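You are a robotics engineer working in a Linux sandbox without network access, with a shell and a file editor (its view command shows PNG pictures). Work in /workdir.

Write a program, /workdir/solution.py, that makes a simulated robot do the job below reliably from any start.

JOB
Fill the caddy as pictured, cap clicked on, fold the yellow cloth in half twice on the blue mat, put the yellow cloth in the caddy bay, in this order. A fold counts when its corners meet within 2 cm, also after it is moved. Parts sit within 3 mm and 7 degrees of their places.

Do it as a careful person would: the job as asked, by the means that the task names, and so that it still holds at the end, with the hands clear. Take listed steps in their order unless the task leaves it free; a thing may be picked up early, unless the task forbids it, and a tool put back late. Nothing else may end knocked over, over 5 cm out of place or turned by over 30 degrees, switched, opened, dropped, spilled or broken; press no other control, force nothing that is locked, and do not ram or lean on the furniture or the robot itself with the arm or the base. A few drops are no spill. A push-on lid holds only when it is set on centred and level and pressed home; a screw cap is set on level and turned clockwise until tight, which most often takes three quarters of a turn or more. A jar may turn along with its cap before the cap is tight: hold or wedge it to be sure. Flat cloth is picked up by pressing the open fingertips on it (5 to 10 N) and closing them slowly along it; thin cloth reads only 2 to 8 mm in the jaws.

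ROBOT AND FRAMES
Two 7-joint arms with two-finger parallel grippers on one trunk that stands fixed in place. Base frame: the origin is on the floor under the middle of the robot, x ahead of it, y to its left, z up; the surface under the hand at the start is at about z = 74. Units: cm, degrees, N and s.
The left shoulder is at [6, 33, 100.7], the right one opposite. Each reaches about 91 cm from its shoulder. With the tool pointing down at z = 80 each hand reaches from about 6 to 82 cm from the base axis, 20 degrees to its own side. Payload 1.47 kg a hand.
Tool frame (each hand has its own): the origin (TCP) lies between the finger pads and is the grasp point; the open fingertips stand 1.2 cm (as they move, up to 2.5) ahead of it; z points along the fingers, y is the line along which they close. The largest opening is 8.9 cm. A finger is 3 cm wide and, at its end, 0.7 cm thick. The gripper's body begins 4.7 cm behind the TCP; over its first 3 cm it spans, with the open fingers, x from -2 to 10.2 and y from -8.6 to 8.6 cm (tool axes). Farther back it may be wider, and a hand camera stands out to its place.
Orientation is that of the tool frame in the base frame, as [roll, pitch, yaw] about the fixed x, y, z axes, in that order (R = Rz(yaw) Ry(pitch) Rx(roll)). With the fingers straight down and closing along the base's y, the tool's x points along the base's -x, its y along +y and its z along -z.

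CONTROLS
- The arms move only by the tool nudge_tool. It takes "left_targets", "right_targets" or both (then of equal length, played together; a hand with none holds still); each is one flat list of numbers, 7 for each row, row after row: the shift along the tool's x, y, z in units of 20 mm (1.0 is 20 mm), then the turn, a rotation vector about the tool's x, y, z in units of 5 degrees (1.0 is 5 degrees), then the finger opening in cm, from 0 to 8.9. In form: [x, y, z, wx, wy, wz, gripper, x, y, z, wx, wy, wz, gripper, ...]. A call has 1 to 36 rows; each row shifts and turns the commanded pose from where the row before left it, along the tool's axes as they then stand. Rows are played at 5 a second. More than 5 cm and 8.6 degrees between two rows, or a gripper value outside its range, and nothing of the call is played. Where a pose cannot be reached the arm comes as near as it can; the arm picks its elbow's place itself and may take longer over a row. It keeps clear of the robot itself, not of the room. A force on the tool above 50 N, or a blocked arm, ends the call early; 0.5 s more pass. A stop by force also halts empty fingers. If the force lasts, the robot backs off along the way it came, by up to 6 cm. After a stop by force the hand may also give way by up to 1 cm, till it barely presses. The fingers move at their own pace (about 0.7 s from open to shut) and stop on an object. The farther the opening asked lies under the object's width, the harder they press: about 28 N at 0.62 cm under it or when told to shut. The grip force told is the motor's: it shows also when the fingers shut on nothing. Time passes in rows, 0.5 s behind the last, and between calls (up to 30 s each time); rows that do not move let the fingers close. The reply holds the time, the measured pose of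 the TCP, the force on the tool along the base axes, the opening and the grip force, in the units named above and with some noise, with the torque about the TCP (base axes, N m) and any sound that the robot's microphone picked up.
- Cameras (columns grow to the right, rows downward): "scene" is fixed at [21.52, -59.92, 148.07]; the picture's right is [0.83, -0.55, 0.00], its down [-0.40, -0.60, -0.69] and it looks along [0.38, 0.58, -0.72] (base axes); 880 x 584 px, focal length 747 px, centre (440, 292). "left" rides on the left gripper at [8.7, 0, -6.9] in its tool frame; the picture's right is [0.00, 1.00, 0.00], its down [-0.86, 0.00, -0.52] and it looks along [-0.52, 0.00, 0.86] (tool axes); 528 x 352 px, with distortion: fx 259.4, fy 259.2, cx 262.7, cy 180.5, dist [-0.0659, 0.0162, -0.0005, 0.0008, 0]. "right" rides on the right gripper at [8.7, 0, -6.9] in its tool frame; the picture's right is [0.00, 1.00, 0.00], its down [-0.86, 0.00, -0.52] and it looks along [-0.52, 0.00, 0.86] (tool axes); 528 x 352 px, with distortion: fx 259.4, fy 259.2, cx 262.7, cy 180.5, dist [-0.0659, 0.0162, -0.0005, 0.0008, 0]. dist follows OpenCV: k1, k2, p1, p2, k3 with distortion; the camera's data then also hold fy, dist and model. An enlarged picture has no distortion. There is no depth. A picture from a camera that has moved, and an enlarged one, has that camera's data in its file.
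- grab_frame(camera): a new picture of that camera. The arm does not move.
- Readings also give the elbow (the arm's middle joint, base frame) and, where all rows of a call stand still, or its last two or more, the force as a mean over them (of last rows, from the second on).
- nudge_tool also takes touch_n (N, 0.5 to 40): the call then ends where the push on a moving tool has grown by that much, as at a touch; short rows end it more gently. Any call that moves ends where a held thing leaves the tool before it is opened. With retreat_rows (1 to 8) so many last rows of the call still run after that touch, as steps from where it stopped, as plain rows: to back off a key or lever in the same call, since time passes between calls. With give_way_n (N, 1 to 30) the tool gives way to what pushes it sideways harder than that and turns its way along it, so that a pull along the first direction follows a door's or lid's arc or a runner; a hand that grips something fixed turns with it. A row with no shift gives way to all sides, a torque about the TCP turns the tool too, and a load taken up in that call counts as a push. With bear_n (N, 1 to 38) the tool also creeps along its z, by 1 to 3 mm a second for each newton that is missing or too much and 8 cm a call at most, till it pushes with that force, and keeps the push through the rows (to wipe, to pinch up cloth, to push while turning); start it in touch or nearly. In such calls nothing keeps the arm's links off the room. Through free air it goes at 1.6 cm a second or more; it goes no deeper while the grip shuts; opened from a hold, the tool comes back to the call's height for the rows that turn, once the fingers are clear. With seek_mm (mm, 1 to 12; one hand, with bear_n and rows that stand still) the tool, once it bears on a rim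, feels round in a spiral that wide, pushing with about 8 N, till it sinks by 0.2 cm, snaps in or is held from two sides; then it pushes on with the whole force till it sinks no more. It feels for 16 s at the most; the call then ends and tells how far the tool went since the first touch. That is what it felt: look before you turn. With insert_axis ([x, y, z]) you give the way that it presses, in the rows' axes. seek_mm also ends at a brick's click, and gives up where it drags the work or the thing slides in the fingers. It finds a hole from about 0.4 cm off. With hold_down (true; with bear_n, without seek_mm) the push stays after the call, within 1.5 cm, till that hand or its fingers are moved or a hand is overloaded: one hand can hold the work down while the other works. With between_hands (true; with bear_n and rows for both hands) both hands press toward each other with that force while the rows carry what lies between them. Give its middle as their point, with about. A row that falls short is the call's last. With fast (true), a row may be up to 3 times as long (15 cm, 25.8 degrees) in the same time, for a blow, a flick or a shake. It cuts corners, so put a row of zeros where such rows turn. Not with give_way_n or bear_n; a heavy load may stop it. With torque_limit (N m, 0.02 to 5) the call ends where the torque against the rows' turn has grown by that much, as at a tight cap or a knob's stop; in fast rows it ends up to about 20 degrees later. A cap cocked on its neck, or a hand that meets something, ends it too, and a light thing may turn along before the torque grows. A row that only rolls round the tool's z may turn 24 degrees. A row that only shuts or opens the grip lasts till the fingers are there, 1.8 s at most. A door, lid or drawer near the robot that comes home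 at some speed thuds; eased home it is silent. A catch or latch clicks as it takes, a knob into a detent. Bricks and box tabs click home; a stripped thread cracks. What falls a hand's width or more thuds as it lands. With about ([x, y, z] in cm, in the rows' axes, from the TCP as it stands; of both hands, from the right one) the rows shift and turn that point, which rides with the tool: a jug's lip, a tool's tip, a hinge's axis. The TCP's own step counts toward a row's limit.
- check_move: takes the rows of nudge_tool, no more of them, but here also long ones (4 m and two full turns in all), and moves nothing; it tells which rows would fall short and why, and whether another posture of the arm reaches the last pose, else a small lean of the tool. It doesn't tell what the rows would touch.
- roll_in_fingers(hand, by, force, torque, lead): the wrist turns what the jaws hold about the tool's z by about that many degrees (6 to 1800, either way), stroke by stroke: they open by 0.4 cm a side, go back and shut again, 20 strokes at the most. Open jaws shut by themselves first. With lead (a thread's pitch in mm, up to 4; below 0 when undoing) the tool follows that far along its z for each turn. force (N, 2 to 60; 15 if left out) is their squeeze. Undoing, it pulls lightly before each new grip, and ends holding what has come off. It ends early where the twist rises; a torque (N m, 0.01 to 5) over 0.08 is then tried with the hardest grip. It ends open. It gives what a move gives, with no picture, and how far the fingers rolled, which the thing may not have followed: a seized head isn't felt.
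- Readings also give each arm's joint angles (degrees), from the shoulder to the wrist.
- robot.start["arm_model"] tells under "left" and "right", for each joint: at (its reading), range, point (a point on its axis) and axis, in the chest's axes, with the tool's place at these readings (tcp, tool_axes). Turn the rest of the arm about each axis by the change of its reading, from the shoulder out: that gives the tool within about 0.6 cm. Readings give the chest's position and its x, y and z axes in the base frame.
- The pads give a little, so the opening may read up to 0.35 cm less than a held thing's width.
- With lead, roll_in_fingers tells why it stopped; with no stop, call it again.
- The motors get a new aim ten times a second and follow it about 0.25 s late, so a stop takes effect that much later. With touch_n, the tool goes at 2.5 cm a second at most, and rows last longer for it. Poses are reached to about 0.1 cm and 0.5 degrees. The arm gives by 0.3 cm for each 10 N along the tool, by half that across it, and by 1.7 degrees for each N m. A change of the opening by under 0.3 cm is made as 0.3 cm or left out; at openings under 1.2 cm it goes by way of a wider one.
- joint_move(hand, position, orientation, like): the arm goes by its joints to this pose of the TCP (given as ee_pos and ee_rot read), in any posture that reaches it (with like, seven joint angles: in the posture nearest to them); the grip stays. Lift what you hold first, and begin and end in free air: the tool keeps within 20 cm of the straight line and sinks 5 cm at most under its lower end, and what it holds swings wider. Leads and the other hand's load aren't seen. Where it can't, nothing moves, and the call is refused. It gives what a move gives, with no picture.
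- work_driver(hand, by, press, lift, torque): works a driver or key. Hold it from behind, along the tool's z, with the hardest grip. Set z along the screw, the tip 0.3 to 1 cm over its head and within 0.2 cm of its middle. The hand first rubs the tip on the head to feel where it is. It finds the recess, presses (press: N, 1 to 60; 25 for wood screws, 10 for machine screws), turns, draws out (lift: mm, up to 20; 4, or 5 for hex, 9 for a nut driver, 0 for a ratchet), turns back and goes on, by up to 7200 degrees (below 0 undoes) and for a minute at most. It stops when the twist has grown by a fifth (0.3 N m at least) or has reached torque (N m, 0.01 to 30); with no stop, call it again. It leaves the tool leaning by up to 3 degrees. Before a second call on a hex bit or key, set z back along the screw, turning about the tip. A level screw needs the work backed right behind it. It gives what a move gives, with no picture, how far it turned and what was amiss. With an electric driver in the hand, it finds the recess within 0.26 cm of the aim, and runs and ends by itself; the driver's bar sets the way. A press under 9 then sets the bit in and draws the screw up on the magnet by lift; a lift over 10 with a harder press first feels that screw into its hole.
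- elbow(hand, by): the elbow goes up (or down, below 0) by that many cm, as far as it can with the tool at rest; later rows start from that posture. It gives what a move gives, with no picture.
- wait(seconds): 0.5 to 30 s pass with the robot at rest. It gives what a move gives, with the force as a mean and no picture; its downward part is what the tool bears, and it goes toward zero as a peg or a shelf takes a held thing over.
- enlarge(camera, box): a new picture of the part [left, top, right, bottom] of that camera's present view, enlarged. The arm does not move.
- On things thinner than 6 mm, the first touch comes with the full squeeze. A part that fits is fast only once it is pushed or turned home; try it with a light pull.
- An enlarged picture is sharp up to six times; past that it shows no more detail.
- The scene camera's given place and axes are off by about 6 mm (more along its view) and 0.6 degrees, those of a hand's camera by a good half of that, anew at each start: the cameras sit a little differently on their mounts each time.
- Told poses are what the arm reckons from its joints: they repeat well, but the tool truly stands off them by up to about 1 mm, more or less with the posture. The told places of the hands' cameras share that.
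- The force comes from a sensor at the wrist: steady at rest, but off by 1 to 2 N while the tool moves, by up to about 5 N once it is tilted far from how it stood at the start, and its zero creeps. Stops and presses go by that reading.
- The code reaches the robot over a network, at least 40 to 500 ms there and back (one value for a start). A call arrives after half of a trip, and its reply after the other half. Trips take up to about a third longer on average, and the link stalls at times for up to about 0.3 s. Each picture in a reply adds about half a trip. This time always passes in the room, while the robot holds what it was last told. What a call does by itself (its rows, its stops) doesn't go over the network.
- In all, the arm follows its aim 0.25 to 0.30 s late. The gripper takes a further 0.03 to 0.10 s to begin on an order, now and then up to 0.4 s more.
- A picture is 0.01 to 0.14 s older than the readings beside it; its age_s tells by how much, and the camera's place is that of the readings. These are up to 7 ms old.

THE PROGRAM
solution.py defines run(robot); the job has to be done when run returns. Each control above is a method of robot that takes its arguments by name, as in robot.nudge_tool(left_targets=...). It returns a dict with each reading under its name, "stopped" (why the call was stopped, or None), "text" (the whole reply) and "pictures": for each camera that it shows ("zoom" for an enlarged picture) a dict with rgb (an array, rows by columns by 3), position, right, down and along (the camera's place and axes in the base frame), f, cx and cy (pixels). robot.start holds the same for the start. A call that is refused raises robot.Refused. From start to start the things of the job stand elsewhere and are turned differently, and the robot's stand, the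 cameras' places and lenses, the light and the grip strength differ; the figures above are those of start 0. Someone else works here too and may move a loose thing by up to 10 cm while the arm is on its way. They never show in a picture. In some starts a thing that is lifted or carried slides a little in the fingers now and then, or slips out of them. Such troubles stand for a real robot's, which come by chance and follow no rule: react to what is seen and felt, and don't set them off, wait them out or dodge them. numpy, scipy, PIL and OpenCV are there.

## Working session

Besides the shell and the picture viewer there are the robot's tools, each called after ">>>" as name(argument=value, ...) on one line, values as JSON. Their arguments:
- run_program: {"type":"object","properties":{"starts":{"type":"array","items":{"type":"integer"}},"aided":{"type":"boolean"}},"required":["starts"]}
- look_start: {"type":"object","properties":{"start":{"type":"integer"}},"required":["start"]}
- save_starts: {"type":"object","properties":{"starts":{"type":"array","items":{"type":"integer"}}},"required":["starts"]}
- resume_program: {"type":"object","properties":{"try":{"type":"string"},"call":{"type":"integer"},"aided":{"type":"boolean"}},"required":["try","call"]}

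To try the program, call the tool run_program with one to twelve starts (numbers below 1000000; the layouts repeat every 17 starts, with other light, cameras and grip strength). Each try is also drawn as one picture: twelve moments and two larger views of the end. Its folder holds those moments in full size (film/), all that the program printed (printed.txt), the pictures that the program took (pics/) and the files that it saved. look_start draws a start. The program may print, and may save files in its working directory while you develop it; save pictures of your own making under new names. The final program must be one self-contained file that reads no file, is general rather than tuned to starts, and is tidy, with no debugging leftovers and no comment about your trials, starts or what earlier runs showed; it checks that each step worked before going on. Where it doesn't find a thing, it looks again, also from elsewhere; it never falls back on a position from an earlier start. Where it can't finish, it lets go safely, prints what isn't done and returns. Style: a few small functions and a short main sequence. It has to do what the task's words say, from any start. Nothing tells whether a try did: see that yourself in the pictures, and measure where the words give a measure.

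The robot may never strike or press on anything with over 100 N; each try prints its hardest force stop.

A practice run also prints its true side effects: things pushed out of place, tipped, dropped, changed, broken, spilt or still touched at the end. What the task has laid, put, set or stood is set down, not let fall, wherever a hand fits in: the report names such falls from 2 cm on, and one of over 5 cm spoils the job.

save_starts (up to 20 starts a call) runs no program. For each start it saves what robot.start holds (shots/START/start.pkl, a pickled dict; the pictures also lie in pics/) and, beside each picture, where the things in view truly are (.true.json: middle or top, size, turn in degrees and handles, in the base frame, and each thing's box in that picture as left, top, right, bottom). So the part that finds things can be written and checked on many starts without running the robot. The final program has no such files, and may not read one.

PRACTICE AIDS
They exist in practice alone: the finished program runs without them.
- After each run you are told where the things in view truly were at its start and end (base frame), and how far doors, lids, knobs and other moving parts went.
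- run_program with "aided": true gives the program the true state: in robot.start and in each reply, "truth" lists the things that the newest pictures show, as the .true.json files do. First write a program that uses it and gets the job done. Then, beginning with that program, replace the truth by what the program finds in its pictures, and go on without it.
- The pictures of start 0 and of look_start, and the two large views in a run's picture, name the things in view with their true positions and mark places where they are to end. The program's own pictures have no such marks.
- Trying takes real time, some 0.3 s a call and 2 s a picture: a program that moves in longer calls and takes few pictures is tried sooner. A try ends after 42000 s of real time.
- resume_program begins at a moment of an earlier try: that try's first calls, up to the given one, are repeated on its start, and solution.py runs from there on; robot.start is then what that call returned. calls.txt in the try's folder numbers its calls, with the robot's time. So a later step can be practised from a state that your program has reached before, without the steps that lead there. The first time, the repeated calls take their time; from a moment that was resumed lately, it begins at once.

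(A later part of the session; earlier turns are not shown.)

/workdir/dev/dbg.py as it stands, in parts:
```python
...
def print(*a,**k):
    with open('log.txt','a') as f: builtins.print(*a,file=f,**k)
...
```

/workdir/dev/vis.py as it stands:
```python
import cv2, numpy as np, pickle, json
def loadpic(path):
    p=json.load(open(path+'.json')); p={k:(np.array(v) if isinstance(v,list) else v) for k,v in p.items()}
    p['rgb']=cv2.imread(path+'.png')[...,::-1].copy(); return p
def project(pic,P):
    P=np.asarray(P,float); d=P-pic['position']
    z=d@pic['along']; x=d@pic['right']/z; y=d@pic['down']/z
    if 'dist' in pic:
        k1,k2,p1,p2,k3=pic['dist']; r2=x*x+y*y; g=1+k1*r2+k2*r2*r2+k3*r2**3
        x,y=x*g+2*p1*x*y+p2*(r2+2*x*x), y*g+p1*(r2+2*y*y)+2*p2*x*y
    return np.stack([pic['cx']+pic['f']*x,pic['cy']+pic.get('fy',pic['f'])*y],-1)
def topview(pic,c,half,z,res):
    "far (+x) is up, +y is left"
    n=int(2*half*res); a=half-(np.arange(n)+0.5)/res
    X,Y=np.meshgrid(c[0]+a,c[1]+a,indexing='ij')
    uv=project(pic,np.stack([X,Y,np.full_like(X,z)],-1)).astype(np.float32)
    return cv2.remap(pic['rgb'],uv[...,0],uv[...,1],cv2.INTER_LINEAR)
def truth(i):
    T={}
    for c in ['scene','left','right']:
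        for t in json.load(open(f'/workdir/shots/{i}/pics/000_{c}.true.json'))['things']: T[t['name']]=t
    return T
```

```bash
cd /workdir; for f in dev/x.sh dev/v.py dev/m5.py dev/m1.py dev/m3.py dev/m4.py dev/dbg.py dev/x0.py dev/ed.py dev/lg.sh dev/dry.py dev/seq.py dev/zs.py; do echo "### $f"; cat $f; done; ls runs | tail -30
```

```text
### dev/x.sh
#!/bin/bash
cd /workdir; cat src/[a-z]_*.py dev/dbg.py dev/x0.py "${@/#/dev/}" > solution.py; python3 -m py_compile solution.py
### dev/v.py
VAR={k:dict(rounds=12,attempts=3) for k in range(17)}
for k,r in ((6,'fold_once'),(10,'fold_again'),(12,'lay_in_bay'),(13,'fold_again'),(15,'lay_in_bay'),(16,'fold_once')): VAR[k]['redo']=r
### dev/m5.py
MATS={(55,13,56,-10):0,(50,8,52,-12):1,(60,8,72,-27):2,(45,13,48,-19):3,(60,8,64,-29):4,(60,18,65,-13):5,(60,8,67,-20):6,(55,13,58,-24):7,(70,3,74,-17):8,(50,13,54,-9):9,(55,18,60,-13):10,(70,3,75,-28):11,(60,8,63,-15):12,(60,8,66,-17):13,(70,13,75,-18):14,(60,13,66,-15):15,(60,18,67,-6):16}
def layout(bench): return MATS[min(MATS,key=lambda k:length(np.array(k)-np.r_[bench.mat,bench.caddy[:2]]))]
def _once(name):
    real=globals()[name]
    def f(*a):
        r=real(*a)
        if PARAM.get('redo')==name: PARAM['redo']=None; raise Upset('forced after '+name)
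        return r
    globals()[name]=f
for _n in ('fold_once','fold_again','lay_in_bay'): _once(_n)
_run,_fill,_stow=run,fill_caddy,fold_and_stow
def fill_caddy(bench):
    k=layout(bench); PARAM.update(VAR.get(k,{})); print('LAYOUT',k,PARAM,'edge',bench.edge); stamp(bench.arms)
    if PARAM.get('nofill'): bench.loose={}; bench.seated=[*SOCKETED,CAP]
    else: _fill(bench); print('FILLED'); stamp(bench.arms)
def fold_and_stow(bench): _stow(bench); print('DONE',own(bench.arms)); stamp(bench.arms)
def run(robot): _run(_spy(robot))
### dev/m1.py
def run(robot):
    arms=Arms(_spy(robot))
    try:
        bench=Bench(arms); print('MAT',bench.mat,truth(arms,'blue mat'),truth(arms,'white caddy'))
        fill_caddy(bench)
        print('DONE')
    except (Stuck,Upset,robot.Refused) as e: print('END',repr(e))
### dev/m3.py
MATS={(55,13,56,-10):0,(50,8,52,-12):1,(60,8,72,-27):2,(45,13,48,-19):3,(60,8,64,-29):4,(60,18,65,-13):5,(60,8,67,-20):6,(55,13,58,-24):7,(70,3,74,-17):8,(50,13,54,-9):9,(55,18,60,-13):10,(70,3,75,-28):11,(60,8,63,-15):12,(60,8,66,-17):13,(70,13,75,-18):14,(60,13,66,-15):15,(60,18,67,-6):16}
def layout(bench): return MATS[min(MATS,key=lambda k:length(np.array(k)-np.r_[bench.mat,bench.caddy[:2]]))]
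def run(robot):
    arms=Arms(_spy(robot)); stamp(arms); bench=Bench(arms); k=layout(bench); PARAM.update(VAR.get(k,{})); print('LAYOUT',k,PARAM,'edge',bench.edge)
    try:
        if PARAM.get('fill'): fill_caddy(bench); print('FILLED')
        else: bench.loose={}; bench.seated=[*SOCKETED,CAP]
        fold_and_stow(bench); print('DONE')
    except (Upset,Stuck,robot.Refused) as e: print('END',repr(e))
    stamp(arms)
### dev/m4.py
def run(robot):
    arms=Arms(_spy(robot)); global lower_into_seat
    real=lower_into_seat; done=set()
    bench=Bench(arms); print('MAT',bench.mat,truth(arms,'blue mat'),truth(arms,'white caddy'))
    rng=np.random.default_rng(int(abs(bench.caddy[0])*1000))
    def dropper(bench,part,grasp,hold):
        if part.name in done: return real(bench,part,grasp,hold)
        done.add(part.name); s=arms.state('right'); f=rng.uniform(0,0.9); g=np.r_[at(seat_of(part,bench.caddy),CARRY),grasp.yaw,grasp.lean]
        w=lambda f,**k: dict(p=(s[:6]+(g-s[:6])*f)[:3],yaw=(s[:6]+(g-s[:6])*f)[3],lean=(s[:6]+(g-s[:6])*f)[4:6],**k)
        print('DROP',part.name,round(f,2))
        arms.go('right',w(max(f-0.15,0)),w(min(f+0.3,1),grip=2*part.radius+2),{},{},step=3); raise Upset('dropped')
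    lower_into_seat=dropper
    for part in (*SOCKETED,CAP):
        try: put_in_caddy(bench,part); print('OK',part.name)
        except (Stuck,Upset,robot.Refused) as e:
            print('END',part.name,repr(e),truth(arms,part.name))
            if part is SPRAY: return
    if part in bench.seated and not arms.clicked: press_cap(bench); print('CLICKED',arms.clicked)
### dev/dbg.py

import builtins, time
np.set_printoptions(precision=2, suppress=True, linewidth=250, legacy='1.25')
def print(*a,**k):
    with open('log.txt','a') as f: builtins.print(*a,file=f,**k)
_TRUTH={}; NPIC=[-1]; ROUNDS=[0]
def _spy(robot):
    class R:
        start=robot.start; Refused=robot.Refused
        def __getattr__(s,n):
            def f(**k):
                r=getattr(robot,n)(**k)
                if n=='grab_frame' and k['camera']!='scene': NPIC[0]+=1
                for t in r.get('truth') or []: _TRUTH[t['name']]=t
                if r.get('stopped') and 'as much as was asked' not in r['stopped']: print('   !!',r['time'],r['stopped'][:110])
                for l in r.get('text','').split('\n'):
                    if l.startswith('heard') or 'out of reach' in l or 'short' in l: print('   !!',r.get('time'),l[:150])
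                return r
            return f
    for t in robot.start.get('truth') or []: _TRUTH[t['name']]=t
    return R()
def truth(arms,name):
    for n,t in _TRUTH.items():
        if name in n: return [t.get('centre') or t.get('top'),t.get('yaw'),t.get('tilt')]
def own(arms):
    t=_TRUTH.get('yellow cloth')
    if not t: return ''
    c=np.array(t['own_corners']); d=c[:,None]-c
    return '|'+' '.join('%.1f,%.1f,%.1f'%(p[0],p[1],p[2]-74) for p in c)+'| gap %.1f/%.1f'%(length(d[...,:2]).max(),length(d).max())
PARAM={}
### dev/x0.py
def C(): return np.array(_TRUTH['yellow cloth']['own_corners'])
def W(arms,hands=HANDS): return ' '.join('%s w%.2f f%.0f Fz%.0f'%(h[0],arms.width(h),arms.reply[h+'_finger_force'],arms.force(h)[2]) for h in hands)
def strip():
    "left end, right end of the free edge; unit left; unit ahead"
    c=C()[:,:2]; o=np.argsort(c[:,1]); r,l=c[o[:2]].mean(0),c[o[2:]].mean(0); e=unit(l-r); return l,r,e,-across(e)
def tipat(q,z,yaw,lean,w=3):
    axes=tool_axes(yaw,lean); return at(q,z+1.5*abs(axes[2,0]))-axes[:,2]*fingertip(w)
def stamp(arms,s=''): print('##',s,'sim',arms.reply['time'],time.strftime('%H:%M:%S'))
def zoom(arms,h,box=(174,190,354,310)): arms.robot.enlarge(camera=h,box=list(box))
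### dev/ed.py
A,B,C,D,M='/workdir/src/a_core.py','/workdir/src/b_find.py','/workdir/src/c_fill.py','/workdir/src/d_cloth.py','/workdir/src/z_main.py'
def sub(f,a,b):
    s=open(f).read(); assert s.count(a)==1,(f,a,s.count(a)); open(f,'w').write(s.replace(a,b))
### dev/lg.sh
#!/bin/bash
# lg.sh run start [from-pattern]
sed -n "/${3:-FILLED}/,\$p" /workdir/runs/$1_start$2/log.txt | grep -E "SEE|SPREAD|DRAW|DRAG|UPSET|FOLD1|fringe|taut|PACKET" | sed -E 's/Pinch\(spot=array//g; s/ [0-9]{2}:[0-9]{2} #/ #/; s/(yaw=-?[0-9]+)\.[0-9]+/\1/g; s/lean=array//g; s/([0-9]\.[0-9]{2})[0-9]+/\1/g; s/\|.*\| gap [0-9.\/]+//; s/[][()]//g; s/ +/ /g' | cut -c1-150
### dev/dry.py
import sys,os; sys.path.insert(0,'/workdir/dev'); from mock import *
os.chdir('/workdir/tmp'); src=open('/workdir/solution.py').read().replace("with open('log.txt','a') as f: builtins.print(*a,file=f,**k)","pass")
g={}; exec(compile(src,'/workdir/solution.py','exec'),g)
import json
def T(k):
    o={}
    for f in glob.glob(f'/workdir/shots/{k}/pics/*.true.json'):
        for t in json.load(open(f))['things']: o[t['name']]=t
    return o
def rect(c,d,w):
    o=g['Cloth'].__new__(g['Cloth']); P=np.array([(-d,-w),(d,-w),(d,w),(-d,w),(-d,-w)])/2+c
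    o.ring=np.concatenate([np.linspace(a,b,int(np.linalg.norm(b-a)*10),endpoint=False) for a,b in zip(P,P[1:])]); o.area=d*w; o.shot=None; o._measure(); return o
class M(Mock):
    low=(9,None)
    def nudge_tool(s,**k):
        rows={h:np.reshape(k[h+'_targets'],(-1,7)) for h in g['HANDS'] if k.get(h+'_targets')}
        for i in range(len(next(iter(rows.values())))):
            r=Mock.nudge_tool(s,**{h+'_targets':list(v[i]) for h,v in rows.items()}); s.t-=0.9
            for h in rows:
                c=g['clearance'](s.obs,np.array(s.r[h+'_ee_pos']),R.from_euler('xyz',s.r[h+'_ee_rot'],degrees=True).as_matrix(),rows[h][i,6])
                if c<s.low[0]: s.low=(round(c,1),h,np.round(s.r[h+'_ee_pos']))
        s.t+=0.9; return r
for k in range(17):
    t=T(k); m=M('034',0,0.3); arms=g['Arms'](m); b=g['Bench'].__new__(g['Bench']); b.arms=arms
    b.mat=np.array(t['blue mat']['top'][:2]); c=t['white caddy']; b.caddy=np.r_[c['centre'][:2],c['yaw'],0,0]; b.seated=[*g['SOCKETED'],g['CAP']]; b.loose={}; b.edge=b.mat[0]-20.5; b.follow=lambda s:True
    m.obs=b.obstacles()
    for h in g['HANDS']: arms.unwind(h,g['PARK'][h],0)
    w=g['work_place'](b); print('layout',k,w.round(1),'caddy yaw',c['yaw']); size=[29.8,14.7]; last=[None]
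    def see(bench,z=0,distance=46):
        hand="left" if bench.cloth[1] > w[1] + 21 else "right"; arms.park_all_but(hand); arms.look_at(hand,bench.cloth,distance)
        c=bench.cloth.copy()
        if last[0] is not None and abs(c[0]-b.edge-size[0]/2+1.9)<1: c[0]=b.edge+size[0]/2-1.9
        last[0]=c; return rect(c,*size)
    g['see_cloth']=see; g['is_even']=lambda *a:True
    def step(n):
        if m.low[0]<1.5: print('   ',n,'clearance',m.low)
        m.low=(9,None)
    flat=rect(w+(15,14.75),26.4,29.6); assert g['is_flat'](flat)
    for facing,cl in ((180,flat),(90,rect(w+(14,14.75),28,22))):
        p=g['plan_spread'](b,cl,facing,lambda:0)
        if p: g['spread'](b,*p,26.5)
        else: print('   no plan',facing)
        step('spread')
    s=g['fold_once'](b,flat); step('fold1')
    fa=g['slip_out']
    def so(*a): size[0]=14.8; fa(*a)
    g['slip_out']=so
    p=g['fold_again'](b,s,0); g['slip_out']=fa; step('fold2'); p=g['turn_open_side'](b,p); step('turn'); g['lay_in_bay'](b,p,0); step('bay')
    print('   t',round(m.t))
    g['draw_out'](b,rect(b.cloth,14.8,14.8),lambda:0); step('fetch')
    for h in g['HANDS']: arms.park(h)
    g['draw_out'](b,s,lambda:0); step('draw'); g['let_cloth_go'](b)
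### dev/seq.py
import sys,glob,re; sys.path.insert(0,'/workdir'); sys.path.insert(0,'/workdir/dev')
from vis import *
from montage import montage
# usage: seq.py run starts first cols px [half] [montage cols]: top views of the cloth pictures (first<0: from the end)
run=sys.argv[1]; cols=int(sys.argv[4]); first=int(sys.argv[3]); px=int(sys.argv[5]); half=float(sys.argv[6]) if len(sys.argv)>6 else 19; ims=[];lab=[]
for s in sys.argv[2].split(','):
    d=f'/workdir/runs/{run}_start{s}'; fs=[f for f in sorted(glob.glob(d+'/pics/*.png')) if '/000_' not in f and f.endswith(('left.png','right.png'))]
    log=open(d+'/log.txt').read(); see=re.findall(r'SEE \[\s*(\S+)\s+(\S+?)\s*\]',log)
    ids=re.findall(r'SEE .* #(\d+)',log)
    row=list(zip([fs[int(i)] for i in ids] if ids else fs[7:],see))[first:][:cols]
    for f,c in row: ims.append(topview(loadpic(f[:-4]),np.array(c,float),half,74.2,px/half/2)[:px,:px,::-1].copy()); lab.append(s+':'+f.split('/')[-1][:3])
    if len(sys.argv)<=7:
        for _ in range(cols-len(row)): ims.append(ims[-1]*0); lab.append('')
montage(ims,int(sys.argv[7]) if len(sys.argv)>7 else cols,'/workdir/tmp/m.png',1,lab)
### dev/zs.py
import sys,glob,re; sys.path.insert(0,'/workdir'); sys.path.insert(0,'/workdir/dev')
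from vis import *
from montage import montage
ims=[];lab=[]
for s in sys.argv[2].split(','):
    d=f'/workdir/runs/{sys.argv[1]}_start{s}'; L=open(d+'/log.txt').read().split('\n')
    I=[k for k,l in enumerate(L) if 'fringe' in l]
    for f,i in zip(sorted(glob.glob(d+'/pics/*zoom.png')),I):
        c=np.array(re.findall(r'SEE \[\s*(\S+)\s+(\S+?)\s*\]','\n'.join(L[:i]))[-1],float); R=17
        im=topview(loadpic(f[:-4]),c,9,74.7,R)[...,::-1].copy()
        for q in [[float(v) for v in t.split(',')] for t in L[i].split('|')[1].split()]: cv2.circle(im,(int((9-(q[1]-c[1]))*R),int((9-(q[0]-c[0]))*R)),2,(255,0,0),-1)
        ims.append(im); lab.append(f'{s} f'+L[i].split()[1]+L[i].split('|')[2])
montage(ims,5,'/workdir/tmp/z.png',1,lab)
044_start25
044_start27
044_start29
044_start33
044_start5
044_start7
045_start0
045_start1
045_start11
045_start14
045_start16
045_start2
045_start3
045_start4
045_start5
045_start7
045_start8
045_start9
046_start34
046_start36
046_start40
046_start41
046_start42
046_start44
046_start45
046_start46
046_start47
046_start48
046_start49
046_start50
```

```bash
cd /workdir; cat tmp/sk.py; echo; cat tmp/sh2.py; python3 tmp/sk.py 2>&1 | head -60
```

```text
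import sys,glob,re,time; sys.path.insert(0,'/workdir'); sys.path.insert(0,'/workdir/dev')
from vis import *
g={}; exec(open('src/a_core.py').read()+open('src/b_find.py').read(),g); globals().update({k:v for k,v in g.items() if not k.startswith('__')})
def C(l): return np.array([[float(v) for v in t.split(',')] for t in l.split('|')[1].split()])
def direction(c,i,a,b):
    return np.mean([unit(c.walk(i,b-k*np.sign(b))-c.walk(i,a+k*np.sign(b))) for k in (0,0.5,1,1.5,2)],0)
for d in sorted(glob.glob('/workdir/runs/04[56]_*')):
    L=open(d+'/log.txt').read().split('\n'); fs=[f for f in sorted(glob.glob(d+'/pics/*.png')) if '/000_' not in f and f.endswith(('left.png','right.png'))]
    mount=np.array([l for l in L if l.startswith('CAL')][-1].split('[')[1].split(']')[0].split(),float)[5:]
    for i,l in enumerate(L):
        if l.startswith('FOLD1') and 'hangs' in ''.join(L[i:i+4]):
            fl=[x for x in L[:i] if 'SEE' in x][-1]; flat=C(fl); s=C([x for x in L[i:] if 'SEE' in x][0])
            f=fs[int(fl.split('#')[1])]; c=np.array(re.findall(r'SEE \[\s*(\S+)\s+(\S+?)\s*\]',fl)[0],float)
            cl=Cloth(Shot(loadpic(f[:-4]),mount*('right' in f)),c,74.2)
            o=np.argsort(flat[:,0]); n=o[:2][np.argsort(flat[o[:2],1])]; fa=o[2:][np.argsort(flat[o[2:],1])]
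            out=[]
            for a,b in ((3,20),(2,15),(4,22)):
                r=[]
                for way in (1,-1):
                    k=cl.corner(cl.turn-way*135); r.append(way*(90-np.degrees(np.arccos(direction(cl,k,way*a,way*b)@direction(cl,k,-way*4,-way*25)))))
                out.append('%5.1f'%-np.mean(r))
            print(d[-11:].replace('_start',':'),f[-9:-4],'odd' if n[0]%2 else 'even',*out,'shear %.1f'%(s[fa]-s[n])[:,0].mean())

import glob,re,sys,numpy as np
np.set_printoptions(precision=1,suppress=True,linewidth=200,floatmode='fixed',sign=' ')
def C(l): return np.array([[float(v) for v in t.split(',')] for t in l.split('|')[1].split()])
for d in sorted(glob.glob('/workdir/runs/%s_*'%sys.argv[1])):
    try: L=open(d+'/log.txt').read().split('\n')
    except: continue
    for i,l in enumerate(L):
        if l.startswith('FOLD1'):
            try:
                fl=[x for x in L[:i] if 'SEE' in x][-1]; flat=C(fl); 
                if 'hangs' not in ''.join(L[i:i+4]): continue
                s=C([x for x in L[i:] if 'SEE' in x][0])
            except Exception as e: continue
            sp=np.array(re.findall(r'spot=array\(\[\s*([-\d.]+)\s*,\s*([-\d.]+)',l),float)[::-1]; yw=np.radians(np.array(re.findall(r'yaw=([-\d.]+)',l),float)[::-1]-90)
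            ln=[np.hypot(float(a),float(b)) for a,b in re.findall(r'lean=array\(\[\s*([-\d.]+)\s*,\s*([-\d.]+)',l)][::-1]
            o=np.argsort(flat[:,0]); n=o[:2][np.argsort(flat[o[:2],1])]; f=o[2:][np.argsort(flat[o[2:],1])]
            fw=np.c_[np.cos(yw),np.sin(yw)]; dist=((sp-flat[n,:2])*fw).sum(1); ch=flat[n[1],:2]-flat[n[0],:2]
            skew=np.degrees(np.arctan2(ch[1],ch[0])-yw.mean())-90
            print(d[-11:].replace('_start',':'),'idx',n,'d(R,L)',dist,'zc',flat[n,2],'skew %4.1f'%skew,'lean %2.0f'%ln[0],'shear',(s[f]-s[n])[:,0],'over',(s[n]-s[f])[:,1],re.search(r'w \S+ d \S+ full \S+',fl)[0])
/045:0 right odd   1.5   1.7   1.4 shear -1.1
/045:1 right even  -1.3  -1.3  -1.3 shear 0.2
045:11 right even  -0.6  -0.7  -0.5 shear 0.2
045:14 right even  -0.3  -0.4  -0.4 shear 0.3
045:16 right even  -1.3  -1.3  -1.1 shear 0.6
/045:2 right odd   1.2   0.5   1.4 shear -0.7
/045:3 right even  -1.3  -1.3  -1.1 shear 0.4
/045:4 right even  -1.2  -1.8  -1.1 shear 0.2
/045:5 right even  -0.3  -0.2  -0.4 shear 0.1
/045:7 right odd   1.2   0.9   1.1 shear -0.8
/045:8 right odd   1.5   1.9   1.5 shear -1.5
/045:9 right odd   0.8   0.9   0.9 shear -0.4
046:34 right odd   0.6   0.8   0.5 shear -0.6
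046:40 right odd   2.2   2.1   2.2 shear -1.7
046:41 right even  -1.5  -1.7  -1.5 shear 0.4
046:42 right even  -0.3  -0.5  -0.0 shear 0.0
046:42 right odd   0.2   0.8   0.5 shear -1.4
046:45 right even  -1.0  -1.3  -0.8 shear 0.2
046:46 right even  -1.0  -1.0  -1.1 shear -0.1
046:47 right even  -0.4  -0.5  -0.5 shear 0.2
046:49 right odd   1.6   1.4   1.7 shear -1.0
046:49 right odd   0.4   0.1   0.7 shear -0.7
046:50 right even  -1.9  -1.9  -1.8 shear 0.6
046:50 right even  -2.1  -1.0  -3.8 shear 0.9
```

```bash
cd /workdir; for s in 34 36 40 41 42 44 45 46 47 48 49 50; do echo "== $s"; sed -n '1,/FILLED/p' runs/046_start$s/log.txt | grep -E "UPSET|OVER|STAND|ROLL|!!" | sed -E 's/array//g; s/([0-9]\.[0-9])[0-9]+/\1/g; s/[][()]//g; s/ +/ /g' | awk '/OVER/{printf "O(%s %s %s) ", $3,$4,$5; next} /snap/{next} {print ""; print substr($0,1,150)}'; echo; done; ls runs/046_start36
```

```text
== 34
O(55.6 -10.0 7.5) O(55.6 -9.9 7.5) O(55.6 -10.1 7.9) O(55.6 -10.0 8.0) O(55.6 -10.1 8.2) 
== 36

 !! 65.9 stopped in row 7 right hand: the held thing left the tool; the commanded pose is now the measured one

 !! 65.9 heard: thud

UPSET stopped in row 7 right hand: the held thing left the tool; the commanded pose is now the measured one 61.9 -19.9 93.1 64.9, -8.5, 76.4, -8.0, 17

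== 40
O(66.5 -19.6 -169.6) O(66.5 -19.6 -169.3) O(66.5 -19.6 -169.6) O(66.5 -19.7 -169.6) O(66.5 -19.6 -169.6) 
== 41
O(57.4 -23.6 90.5) O(57.4 -23.6 90.4) O(57.4 -23.6 90.5) O(57.3 -23.6 90.6) O(57.4 -23.5 90.4) 
 !! 196.0 stopped in row 2 right hand: it sank and bears again, or is held from two sides; the commanded pose is now t

== 42
O(74.4 -17.4 -172.2) O(74.3 -17.4 -172.3) O(74.3 -17.4 -172.4) O(74.3 -17.4 -172.4) O(74.4 -17.4 -172.4) 
 !! 201.0 stopped in row 2 right hand: it sank and bears again, or is held from two sides; the commanded pose is now t

== 44

UPSET the part is not in the fingers 40.8 -11.3 79.1 39.6, -14.4, 76.1, 2.0, 0
O(59.6 -13.2 -89.9) O(59.6 -13.2 -90.1) O(59.7 -13.2 -90.2) 
 !! 206.0 stopped in row 4 right hand: the held thing left the tool; the commanded pose is now the measured one

UPSET stopped in row 4 right hand: the held thing left the tool; the commanded pose is now the measured one 46.5 -29.5 92.9 49.2, -37.0, 75.8, 4.0, 93

STAND screen spray 90 Graspscore=0.7, point= 49.9, -40.8, 77.1, yaw=-72.8, lean=-8.8, 28.6, opening=4.4 Graspscore=0.5, point=42.1, 4.7, 83.2, yaw=80.
O(59.6 -13.2 -90.2) 
 !! 357.2 stopped in row 6 right hand: the held thing left the tool; the commanded pose is now the measured one

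 !! 357.2 heard: thud

UPSET stopped in row 6 right hand: the held thing left the tool; the commanded pose is now the measured one 39.1 -4.7 92.9 26.8, -14.4, 61.1, 143.0, 8

 !! 359.2 heard: thud, thud, thud

== 45
O(74.7 -28.2 -90.0) O(74.7 -28.2 -90.0) O(74.7 -28.2 -90.1) 
 !! 165.7 stopped in row 4 right hand: the held thing left the tool; the commanded pose is now the measured one

UPSET stopped in row 4 right hand: the held thing left the tool; the commanded pose is now the measured one 62.8 -43.4 92.3 62.6, -43.4, 79.3, -25.0, 
O(74.7 -28.2 -89.9) O(74.6 -28.2 -89.8) 
 !! 260.3 stopped in row 2 right hand: it sank and bears again, or is held from two sides; the commanded pose is now t

== 46

UPSET the part is not in the fingers 46.5 -14.3 79.1 47.6, -20.6, 76.1, 4.0, 0
O(63.3 -15.4 -13.7) O(63.3 -15.3 -13.9) O(63.3 -15.4 -14.0) O(63.4 -15.4 -13.9) O(63.4 -15.4 -13.9) 
 !! 229.2 stopped in row 2 right hand: it sank and bears again, or is held from two sides; the commanded pose is now t

== 47
O(65.4 -16.8 -174.7) O(65.3 -16.8 -174.8) O(65.4 -16.8 -174.8) O(65.4 -16.8 -174.8) O(65.4 -16.8 -174.7) 
== 48

 !! 62.8 stopped in row 10 right hand: the held thing left the tool; the commanded pose is now the measured one

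 !! 62.8 heard: thud

UPSET stopped in row 10 right hand: the held thing left the tool; the commanded pose is now the measured one 78.4 -21.8 93.1 76.9, -23.7, 76.7, 115.0,

ROLL putty pot -0.4 0.8 0. Graspscore=-10.2, point= 77.5, -23.4 , 81.5, yaw=118.2, lean=-0., 0., opening=0

== 49

 !! 57.6 stopped in row 5 right hand: the held thing left the tool; the commanded pose is now the measured one

UPSET stopped in row 5 right hand: the held thing left the tool; the commanded pose is now the measured one 49.0 -14.4 92.8 47.6, -14.2, 76.1, -86.0, 
O(65.7 -14.7 12.6) O(65.7 -14.7 12.7) 
 !! 178.5 stopped in row 8 right hand: the held thing left the tool; the commanded pose is now the measured one

 !! 178.5 heard: thud

UPSET stopped in row 8 right hand: the held thing left the tool; the commanded pose is now the measured one 60.3 -7.0 93. 57.6, -11.8, 78.9, -103.0, 3
O(65.6 -14.8 12.9) O(65.6 -14.7 12.9) O(65.5 -14.7 13.0) 
== 50
O(67.1 -6.0 -1.0) O(67.2 -6.0 -1.2) O(67.1 -6.1 -1.0) O(67.1 -6.0 -1.0) O(67.1 -6.1 -1.2) 
calls.txt
film
film.png
log.txt
pics
printed.txt
solution.py
```

```bash
cd /workdir; python3 - <<'E'
import glob,re,numpy as np
n=0
for f in sorted(glob.glob('runs/*/log.txt')):
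    t=open(f).read()
    P=[np.array(m,float) for m in re.findall(r'(?:OVER \w+|CAL|  caddy \w+) \[\s*(\S+)\s+(\S+)\s+(\S+)',t)]
    if len(P)>2:
        n+=1; d=np.ptp(P,axis=0)
        if d[:2].max()>1: print(f,d)
print(n)
E
cat runs/046_start36/printed.txt | head; sed -n '1,/FILLED/p' runs/046_start48/log.txt | cut -c1-220 | tail -12; grep -l DROP runs/*/log.txt | head -30 | tr '\n' ' '
```

```text
runs/044_start29/log.txt [0.93 5.16 0.87]
42
  held 4.56 [0.03 0.07 0.03] [ 0.5 -0.2  0.9]
   !! 62.8 stopped in row 10 (right hand): the held thing left the tool; the commanded pose is now the measured one
   !! 62.8 heard: thud
UPSET stopped in row 10 (right hand): the held thing left the tool; the commanded pose is now the measured one [ 78.43 -21.83  93.1 ] [[76.9, -23.7, 76.7], 115.0, 89]
SEATED putty pot 0 [-1.2 -1.2  0. ] [ 84.37 -24.95  74.41] [[76.9, -23.7, 76.7], 115.0, 89] 70.9
SEATED putty pot 0 [-1.2 -1.2  0. ] [ 84.37 -24.88  74.42] [[76.9, -23.7, 76.7], 115.0, 89] 77.3
SEATED putty pot 0 [-1.2 -1.2  0. ] [ 84.35 -24.94  74.42] [[76.9, -23.7, 76.7], 115.0, 89] 80.9
SEATED putty pot 0 [-1.2 -1.2  0. ] [ 84.38 -24.91  74.41] [[76.9, -23.7, 76.7], 115.0, 89] 86.5
  note putty pot [0.75 1.09] [ 81.66 -21.17  76.75] [-0.89 -0.46  0.  ] [[76.9, -23.7, 76.7], 115.0, 89]
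  note putty pot [0.72 1.1 ] [ 74.93 -24.79  76.75] [0.88 0.47 0.  ] [[76.9, -23.7, 76.7], 115.0, 89]
ROLL putty pot [-0.47  0.88  0.  ] Grasp(score=-10.209326919474806, point=array([ 77.52, -23.4 ,  81.53]), yaw=118.26666666666665, lean=array([-0.,  0.]), opening=0)
Not done: filling the caddy; folding the cloth twice and laying it in the bay (the fallen putty pot is out of reach)
runs/044_start17/log.txt runs/044_start18/log.txt runs/044_start19/log.txt runs/044_start20/log.txt runs/044_start21/log.txt runs/044_start23/log.txt runs/044_start25/log.txt runs/044_start27/log.txt runs/044_start29/log.txt runs/044_start33/log.txt runs/044_start5/log.txt runs/044_start7/log.txt 
```

```bash
cd /workdir; grep -E "OVER|CAL|UPSET|DROP|OK|END" runs/044_start29/log.txt | sed -E 's/array//g; s/([0-9]\.[0-9])[0-9]+/\1/g; s/[][()]//g; s/ +/ /g' | cut -c1-130; cat dev/t_drop.py; cat dev/mock.py
```

```text
CAL 63.3 -15.3 -13.6 -0.1 0.6 0.2 0.2 0.1 -0.6 0.0 0.0 0.9
DROP putty pot 0.3
UPSET dropped 64.2 -9.7 93.0 48.6, -5.7, 76.5, 78.0, 89
OVER True 64.3 -10.2 -14.3 -0.0 0.5 64.2, -10.1, 75.5, -14.0, 0 73.0, -2.4, 89.7, -12.0, 1 72.9 -2.4 92.9
OK putty pot
DROP swab tube 0.7
UPSET dropped 68.0 -1.2 92.9 58.2, -14.2, 75.8, -25.0, 90
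OVER True 64.3 -10.2 -14.5 -0.4 0.0 64.3, -10.1, 75.4, -14.0, 0 67.8, -1.2, 89.0, 117.0, 1 67.9 -1.2 92.9
OK swab tube
DROP dust brush 0.0
UPSET dropped 51.9 -21.9 93.0 44.4, -36.9, 75.0, 150.0, 89
END dust brush Stuck'the dust brush is not in its place' 48.1, 6.9, 75.1, -136.0, 89
DROP screen spray 0.8
UPSET dropped 59.5 0.8 93.0 57.1, -8.5, 79.8, -4.0, 0
OVER True 64.2 -10.3 -14.1 -0.2 -0.1 64.2, -10.1, 75.4, -14.0, 0 59.8, 0.9, 91.7, 3.0, 0 59.8 0.7 92.9
OK screen spray
ENDS 230.9 225.3 1. -0.0 -0. 
UPSET the hand met something 77.1 -4.4 78.2 19.4, -106.7, 1.3, 96.0, 90
ENDS 250.5 245.6 1. -0. -0.
UPSET the hand met something 77.0 -3.9 78.4 19.4, -106.7, 1.3, 96.0, 90
ENDS 239.1 249.2 1. -0.0 0. 
UPSET the hand met something 76.9 -2.4 78.1 19.4, -106.7, 1.3, 96.0, 90
END spray cap Stuck'the spray cap is not in its place' 19.4, -106.7, 1.3, 96.0, 90
import sys,glob,time,re,json,pickle,os; sys.path.insert(0,'/workdir/dev')
from vis import *
from multiprocessing import Pool
N={'PARAM':{}}; exec(open('/workdir/src/a_core.py').read()+open('/workdir/src/b_find.py').read(),N); UP=N['UP']
import functools
@functools.cache
def cast(d):
    l=open(d+'/log.txt').readline(); v=np.array(l[l.index('[')+1:l.index(']')].split(),float)
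    w=np.median([N['Shot'](loadpic(f[:-5]),v[5:]).colour(N['on_caddy'](N['grid']((0,-3.5),6,1,74.4),v[:5])) for f in sorted(glob.glob(d+'/pics/*_right.json'))[4:7]],(0,1,2)); return w/w.mean()
np.set_printoptions(precision=2,suppress=True,linewidth=200)
def one(d):
    out=[]
    L=open(d+'/log.txt').read().split('\n'); mount=np.array(L[0][L[0].index('[')+1:L[0].index(']')].split(),float)[5:]
    pics=[(f[:-5],json.load(open(f))) for f in sorted(glob.glob(d+'/pics/*_right.json'))]
    pairs=[]
    for (a,pa),(b,pb) in zip(pics,pics[1:]):
        if max(pa['position'][2],pb['position'][2])<98.3 and abs(np.dot(pa['right'],pb['right']))<0.25: pairs.append((a,b,(np.array(pa['position'])+pb['position'])/2))
    notes=[l for l in L[6:] if l.startswith('  note')]; k=0; i=0; seen=set()
    while i<len(notes)-1:
        l=notes[i]; sc=np.array(l[l.index('[')+1:l.index(']')].split(),float)
        if sc.max()<=0.9: i+=1; continue
        part=[p for p in (*N['SOCKETED'],N['CAP']) if p.name in l][0]
        f,ax=[np.array(x.split(),float) for x in re.findall(r'\[([^\[\],]*)\]',l)[1:3]]; est=f+ax*part.height/2
        l2=notes[i+1]; i+=2; t=eval(l2[l2.rindex('[['):]); P=np.array(t[0])
        j=k
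        while j<len(pairs) and np.hypot(*(pairs[j][2]-est)[:2])>13: j+=1
        if j==len(pairs): continue
        k=j+1; key=(part.name,round(P[0]),round(P[1]))
        if key in seen: continue
        seen.add(key)
        sh=[N['Shot'](loadpic(p),mount,cast(d)) for p in pairs[j][:2]]; z=f[2]-(ax[2]==0)*part.radius
        a=N['match_part'](sh,part,N['grid'](est,2.4,.3,z),UP); b=N['find_lying'](sh,part,N['grid'](est,7,.3,z).reshape(-1,3))
        out.append('%s %s %-10s tilt %3d off %.1f | stand %.2f err %.2f | lie %.2f err %.2f ang %.0f'%(d[-2:],pairs[j][0][-9:-6],part.name[:10],t[2],np.hypot(*(est-P)[:2]),a.score,np.hypot(*(a.foot-P)[:2]),b.score,np.hypot(*(b.foot+b.axis*part.height/2-P)[:2]),N['wrap'](N['angle'](b.axis)-t[1]-90)))
    return out
if __name__=='__main__':
    with Pool(os.cpu_count()) as p: R=sum(p.map(one,sorted(glob.glob('/workdir/runs/044_*'))),[])
    R.sort(key=lambda l:(l[7:12],int(l[23:27])))
    for l in R:
        v=[float(x) for x in re.findall(r'-?\d+\.?\d*',l[18:])]
        if len(sys.argv)>1 or not(v[0]<10 and v[2]>1.0 and v[3]<0.2 and v[2]>v[4]+0.03): print(l)
    print(len(R))
import sys,pickle,glob,re,os; sys.path.insert(0,'/workdir/dev'); import numpy as np
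from scipy.spatial.transform import Rotation as R
from vis import loadpic
class Mock:
    "integrates rows; gives back the saved pictures of a run, in order"
    class Refused(Exception): pass
    def __init__(s,run,k,held=0.9):
        s.start=pickle.load(open(f'/workdir/shots/{k}/start.pkl','rb')); s.r={a:b for a,b in s.start.items() if a!='pictures'}; s.held=held
        s.pics=[f[:-4] for f in sorted(glob.glob(f'/workdir/runs/{run}_start{k}/pics/*.png')) if '/000_' not in f and ('left' in f or 'right' in f)]; s.t=0; s.n=0
    def out(s,**k): s.n+=1; return {**s.r,'stopped':None,'text':'','time':round(s.t,1),**k}
    def nudge_tool(s,**k):
        for h in ('left','right'):
            if not k.get(h+"_targets"): continue
            rows=k[h+"_targets"]
            rows=np.reshape(rows,(-1,7)); assert len(rows)<=36
            p=np.array(s.r[h+'_ee_pos'],float); M=R.from_euler('xyz',s.r[h+'_ee_rot'],degrees=True)
            for w in rows:
                assert np.linalg.norm(w[:3])*2<=5 and np.linalg.norm(w[3:6])*5<=8.6 and 0<=w[6]<=8.9,w
                p=p+M.apply(w[:3]*2); M=M*R.from_rotvec(w[3:6]*5,degrees=True)
                d=np.linalg.norm(p-24*M.as_matrix()[:,2]-(6,33 if h=='left' else -33,100.7))
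                if d>69.5: print('   REACH',h,p.round(1),round(d,1))
            sh=33 if h=='left' else -33; j=list(s.r[h+'_joint angles']); old=R.from_euler('xyz',s.r[h+'_ee_rot'],degrees=True); sg=1 if h=='left' else -1
            j[6]+=sg*(-rows[:,5].sum()*5-np.degrees(np.arctan2(p[1]-sh,p[0]-6)-np.arctan2(s.r[h+'_ee_pos'][1]-sh,s.r[h+'_ee_pos'][0]-6)))
            if abs(j[6])>170: print('   WRIST',h,j[6])
            s.r[h+'_joint angles']=j; s.r[h+'_ee_pos']=p; s.r[h+'_ee_rot']=M.as_euler('xyz',degrees=True); s.r[h+'_gripper_width']=max(rows[-1,6],s.held)
        s.t+=len(rows)*0.2+0.9
        return s.out()
    def joint_move(s,hand,position,orientation,like):
        s.r[hand+'_ee_pos']=position; s.r[hand+'_ee_rot']=orientation; s.r[hand+'_joint angles']=like; return s.out()
    def grab_frame(s,camera):
        if camera=='scene': return s.out()
        return s.out(pictures={camera:loadpic(s.pics.pop(0) if len(s.pics)>1 else s.pics[0])})
    def __getattr__(s,n): return lambda **k: s.out()
if __name__=='__main__':
    os.chdir('/workdir/tmp'); src=open('/workdir/solution.py').read().replace("with open('log.txt','a') as f: builtins.print(*a,file=f,**k)","builtins.print(*a,**k)")
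    g={}; exec(compile(src,'/workdir/solution.py','exec'),g); g['run'](Mock(sys.argv[1],int(sys.argv[2])))
```

```bash
cd /workdir; ls runs/046_start50/pics | head -40 | tr '\n' ' '; python3 - <<'E'
import cv2,glob,numpy as np
fs=sorted(glob.glob('runs/046_start50/pics/*_right.png'))
ims=[cv2.imread(f) for f in (fs[1],fs[4],fs[8],fs[11])]
cv2.imwrite('tmp/a.png',np.vstack([np.hstack(ims[:2]),np.hstack(ims[2:])]))
E
```

```text
000_left.json 000_left.png 000_right.json 000_right.png 000_scene.json 000_scene.png 005_right.json 005_right.png 007_right.json 007_right.png 010_right.json 010_right.png 012_right.json 012_right.png 015_right.json 015_right.png 017_right.json 017_right.png 020_right.json 020_right.png 022_right.json 022_right.png 025_right.json 025_right.png 027_right.json 027_right.png 035_right.json 035_right.png 041_right.json 041_right.png 044_right.json 044_right.png 046_right.json 046_right.png 049_right.json 049_right.png 051_right.json 051_right.png 059_right.json 059_right.png 
```

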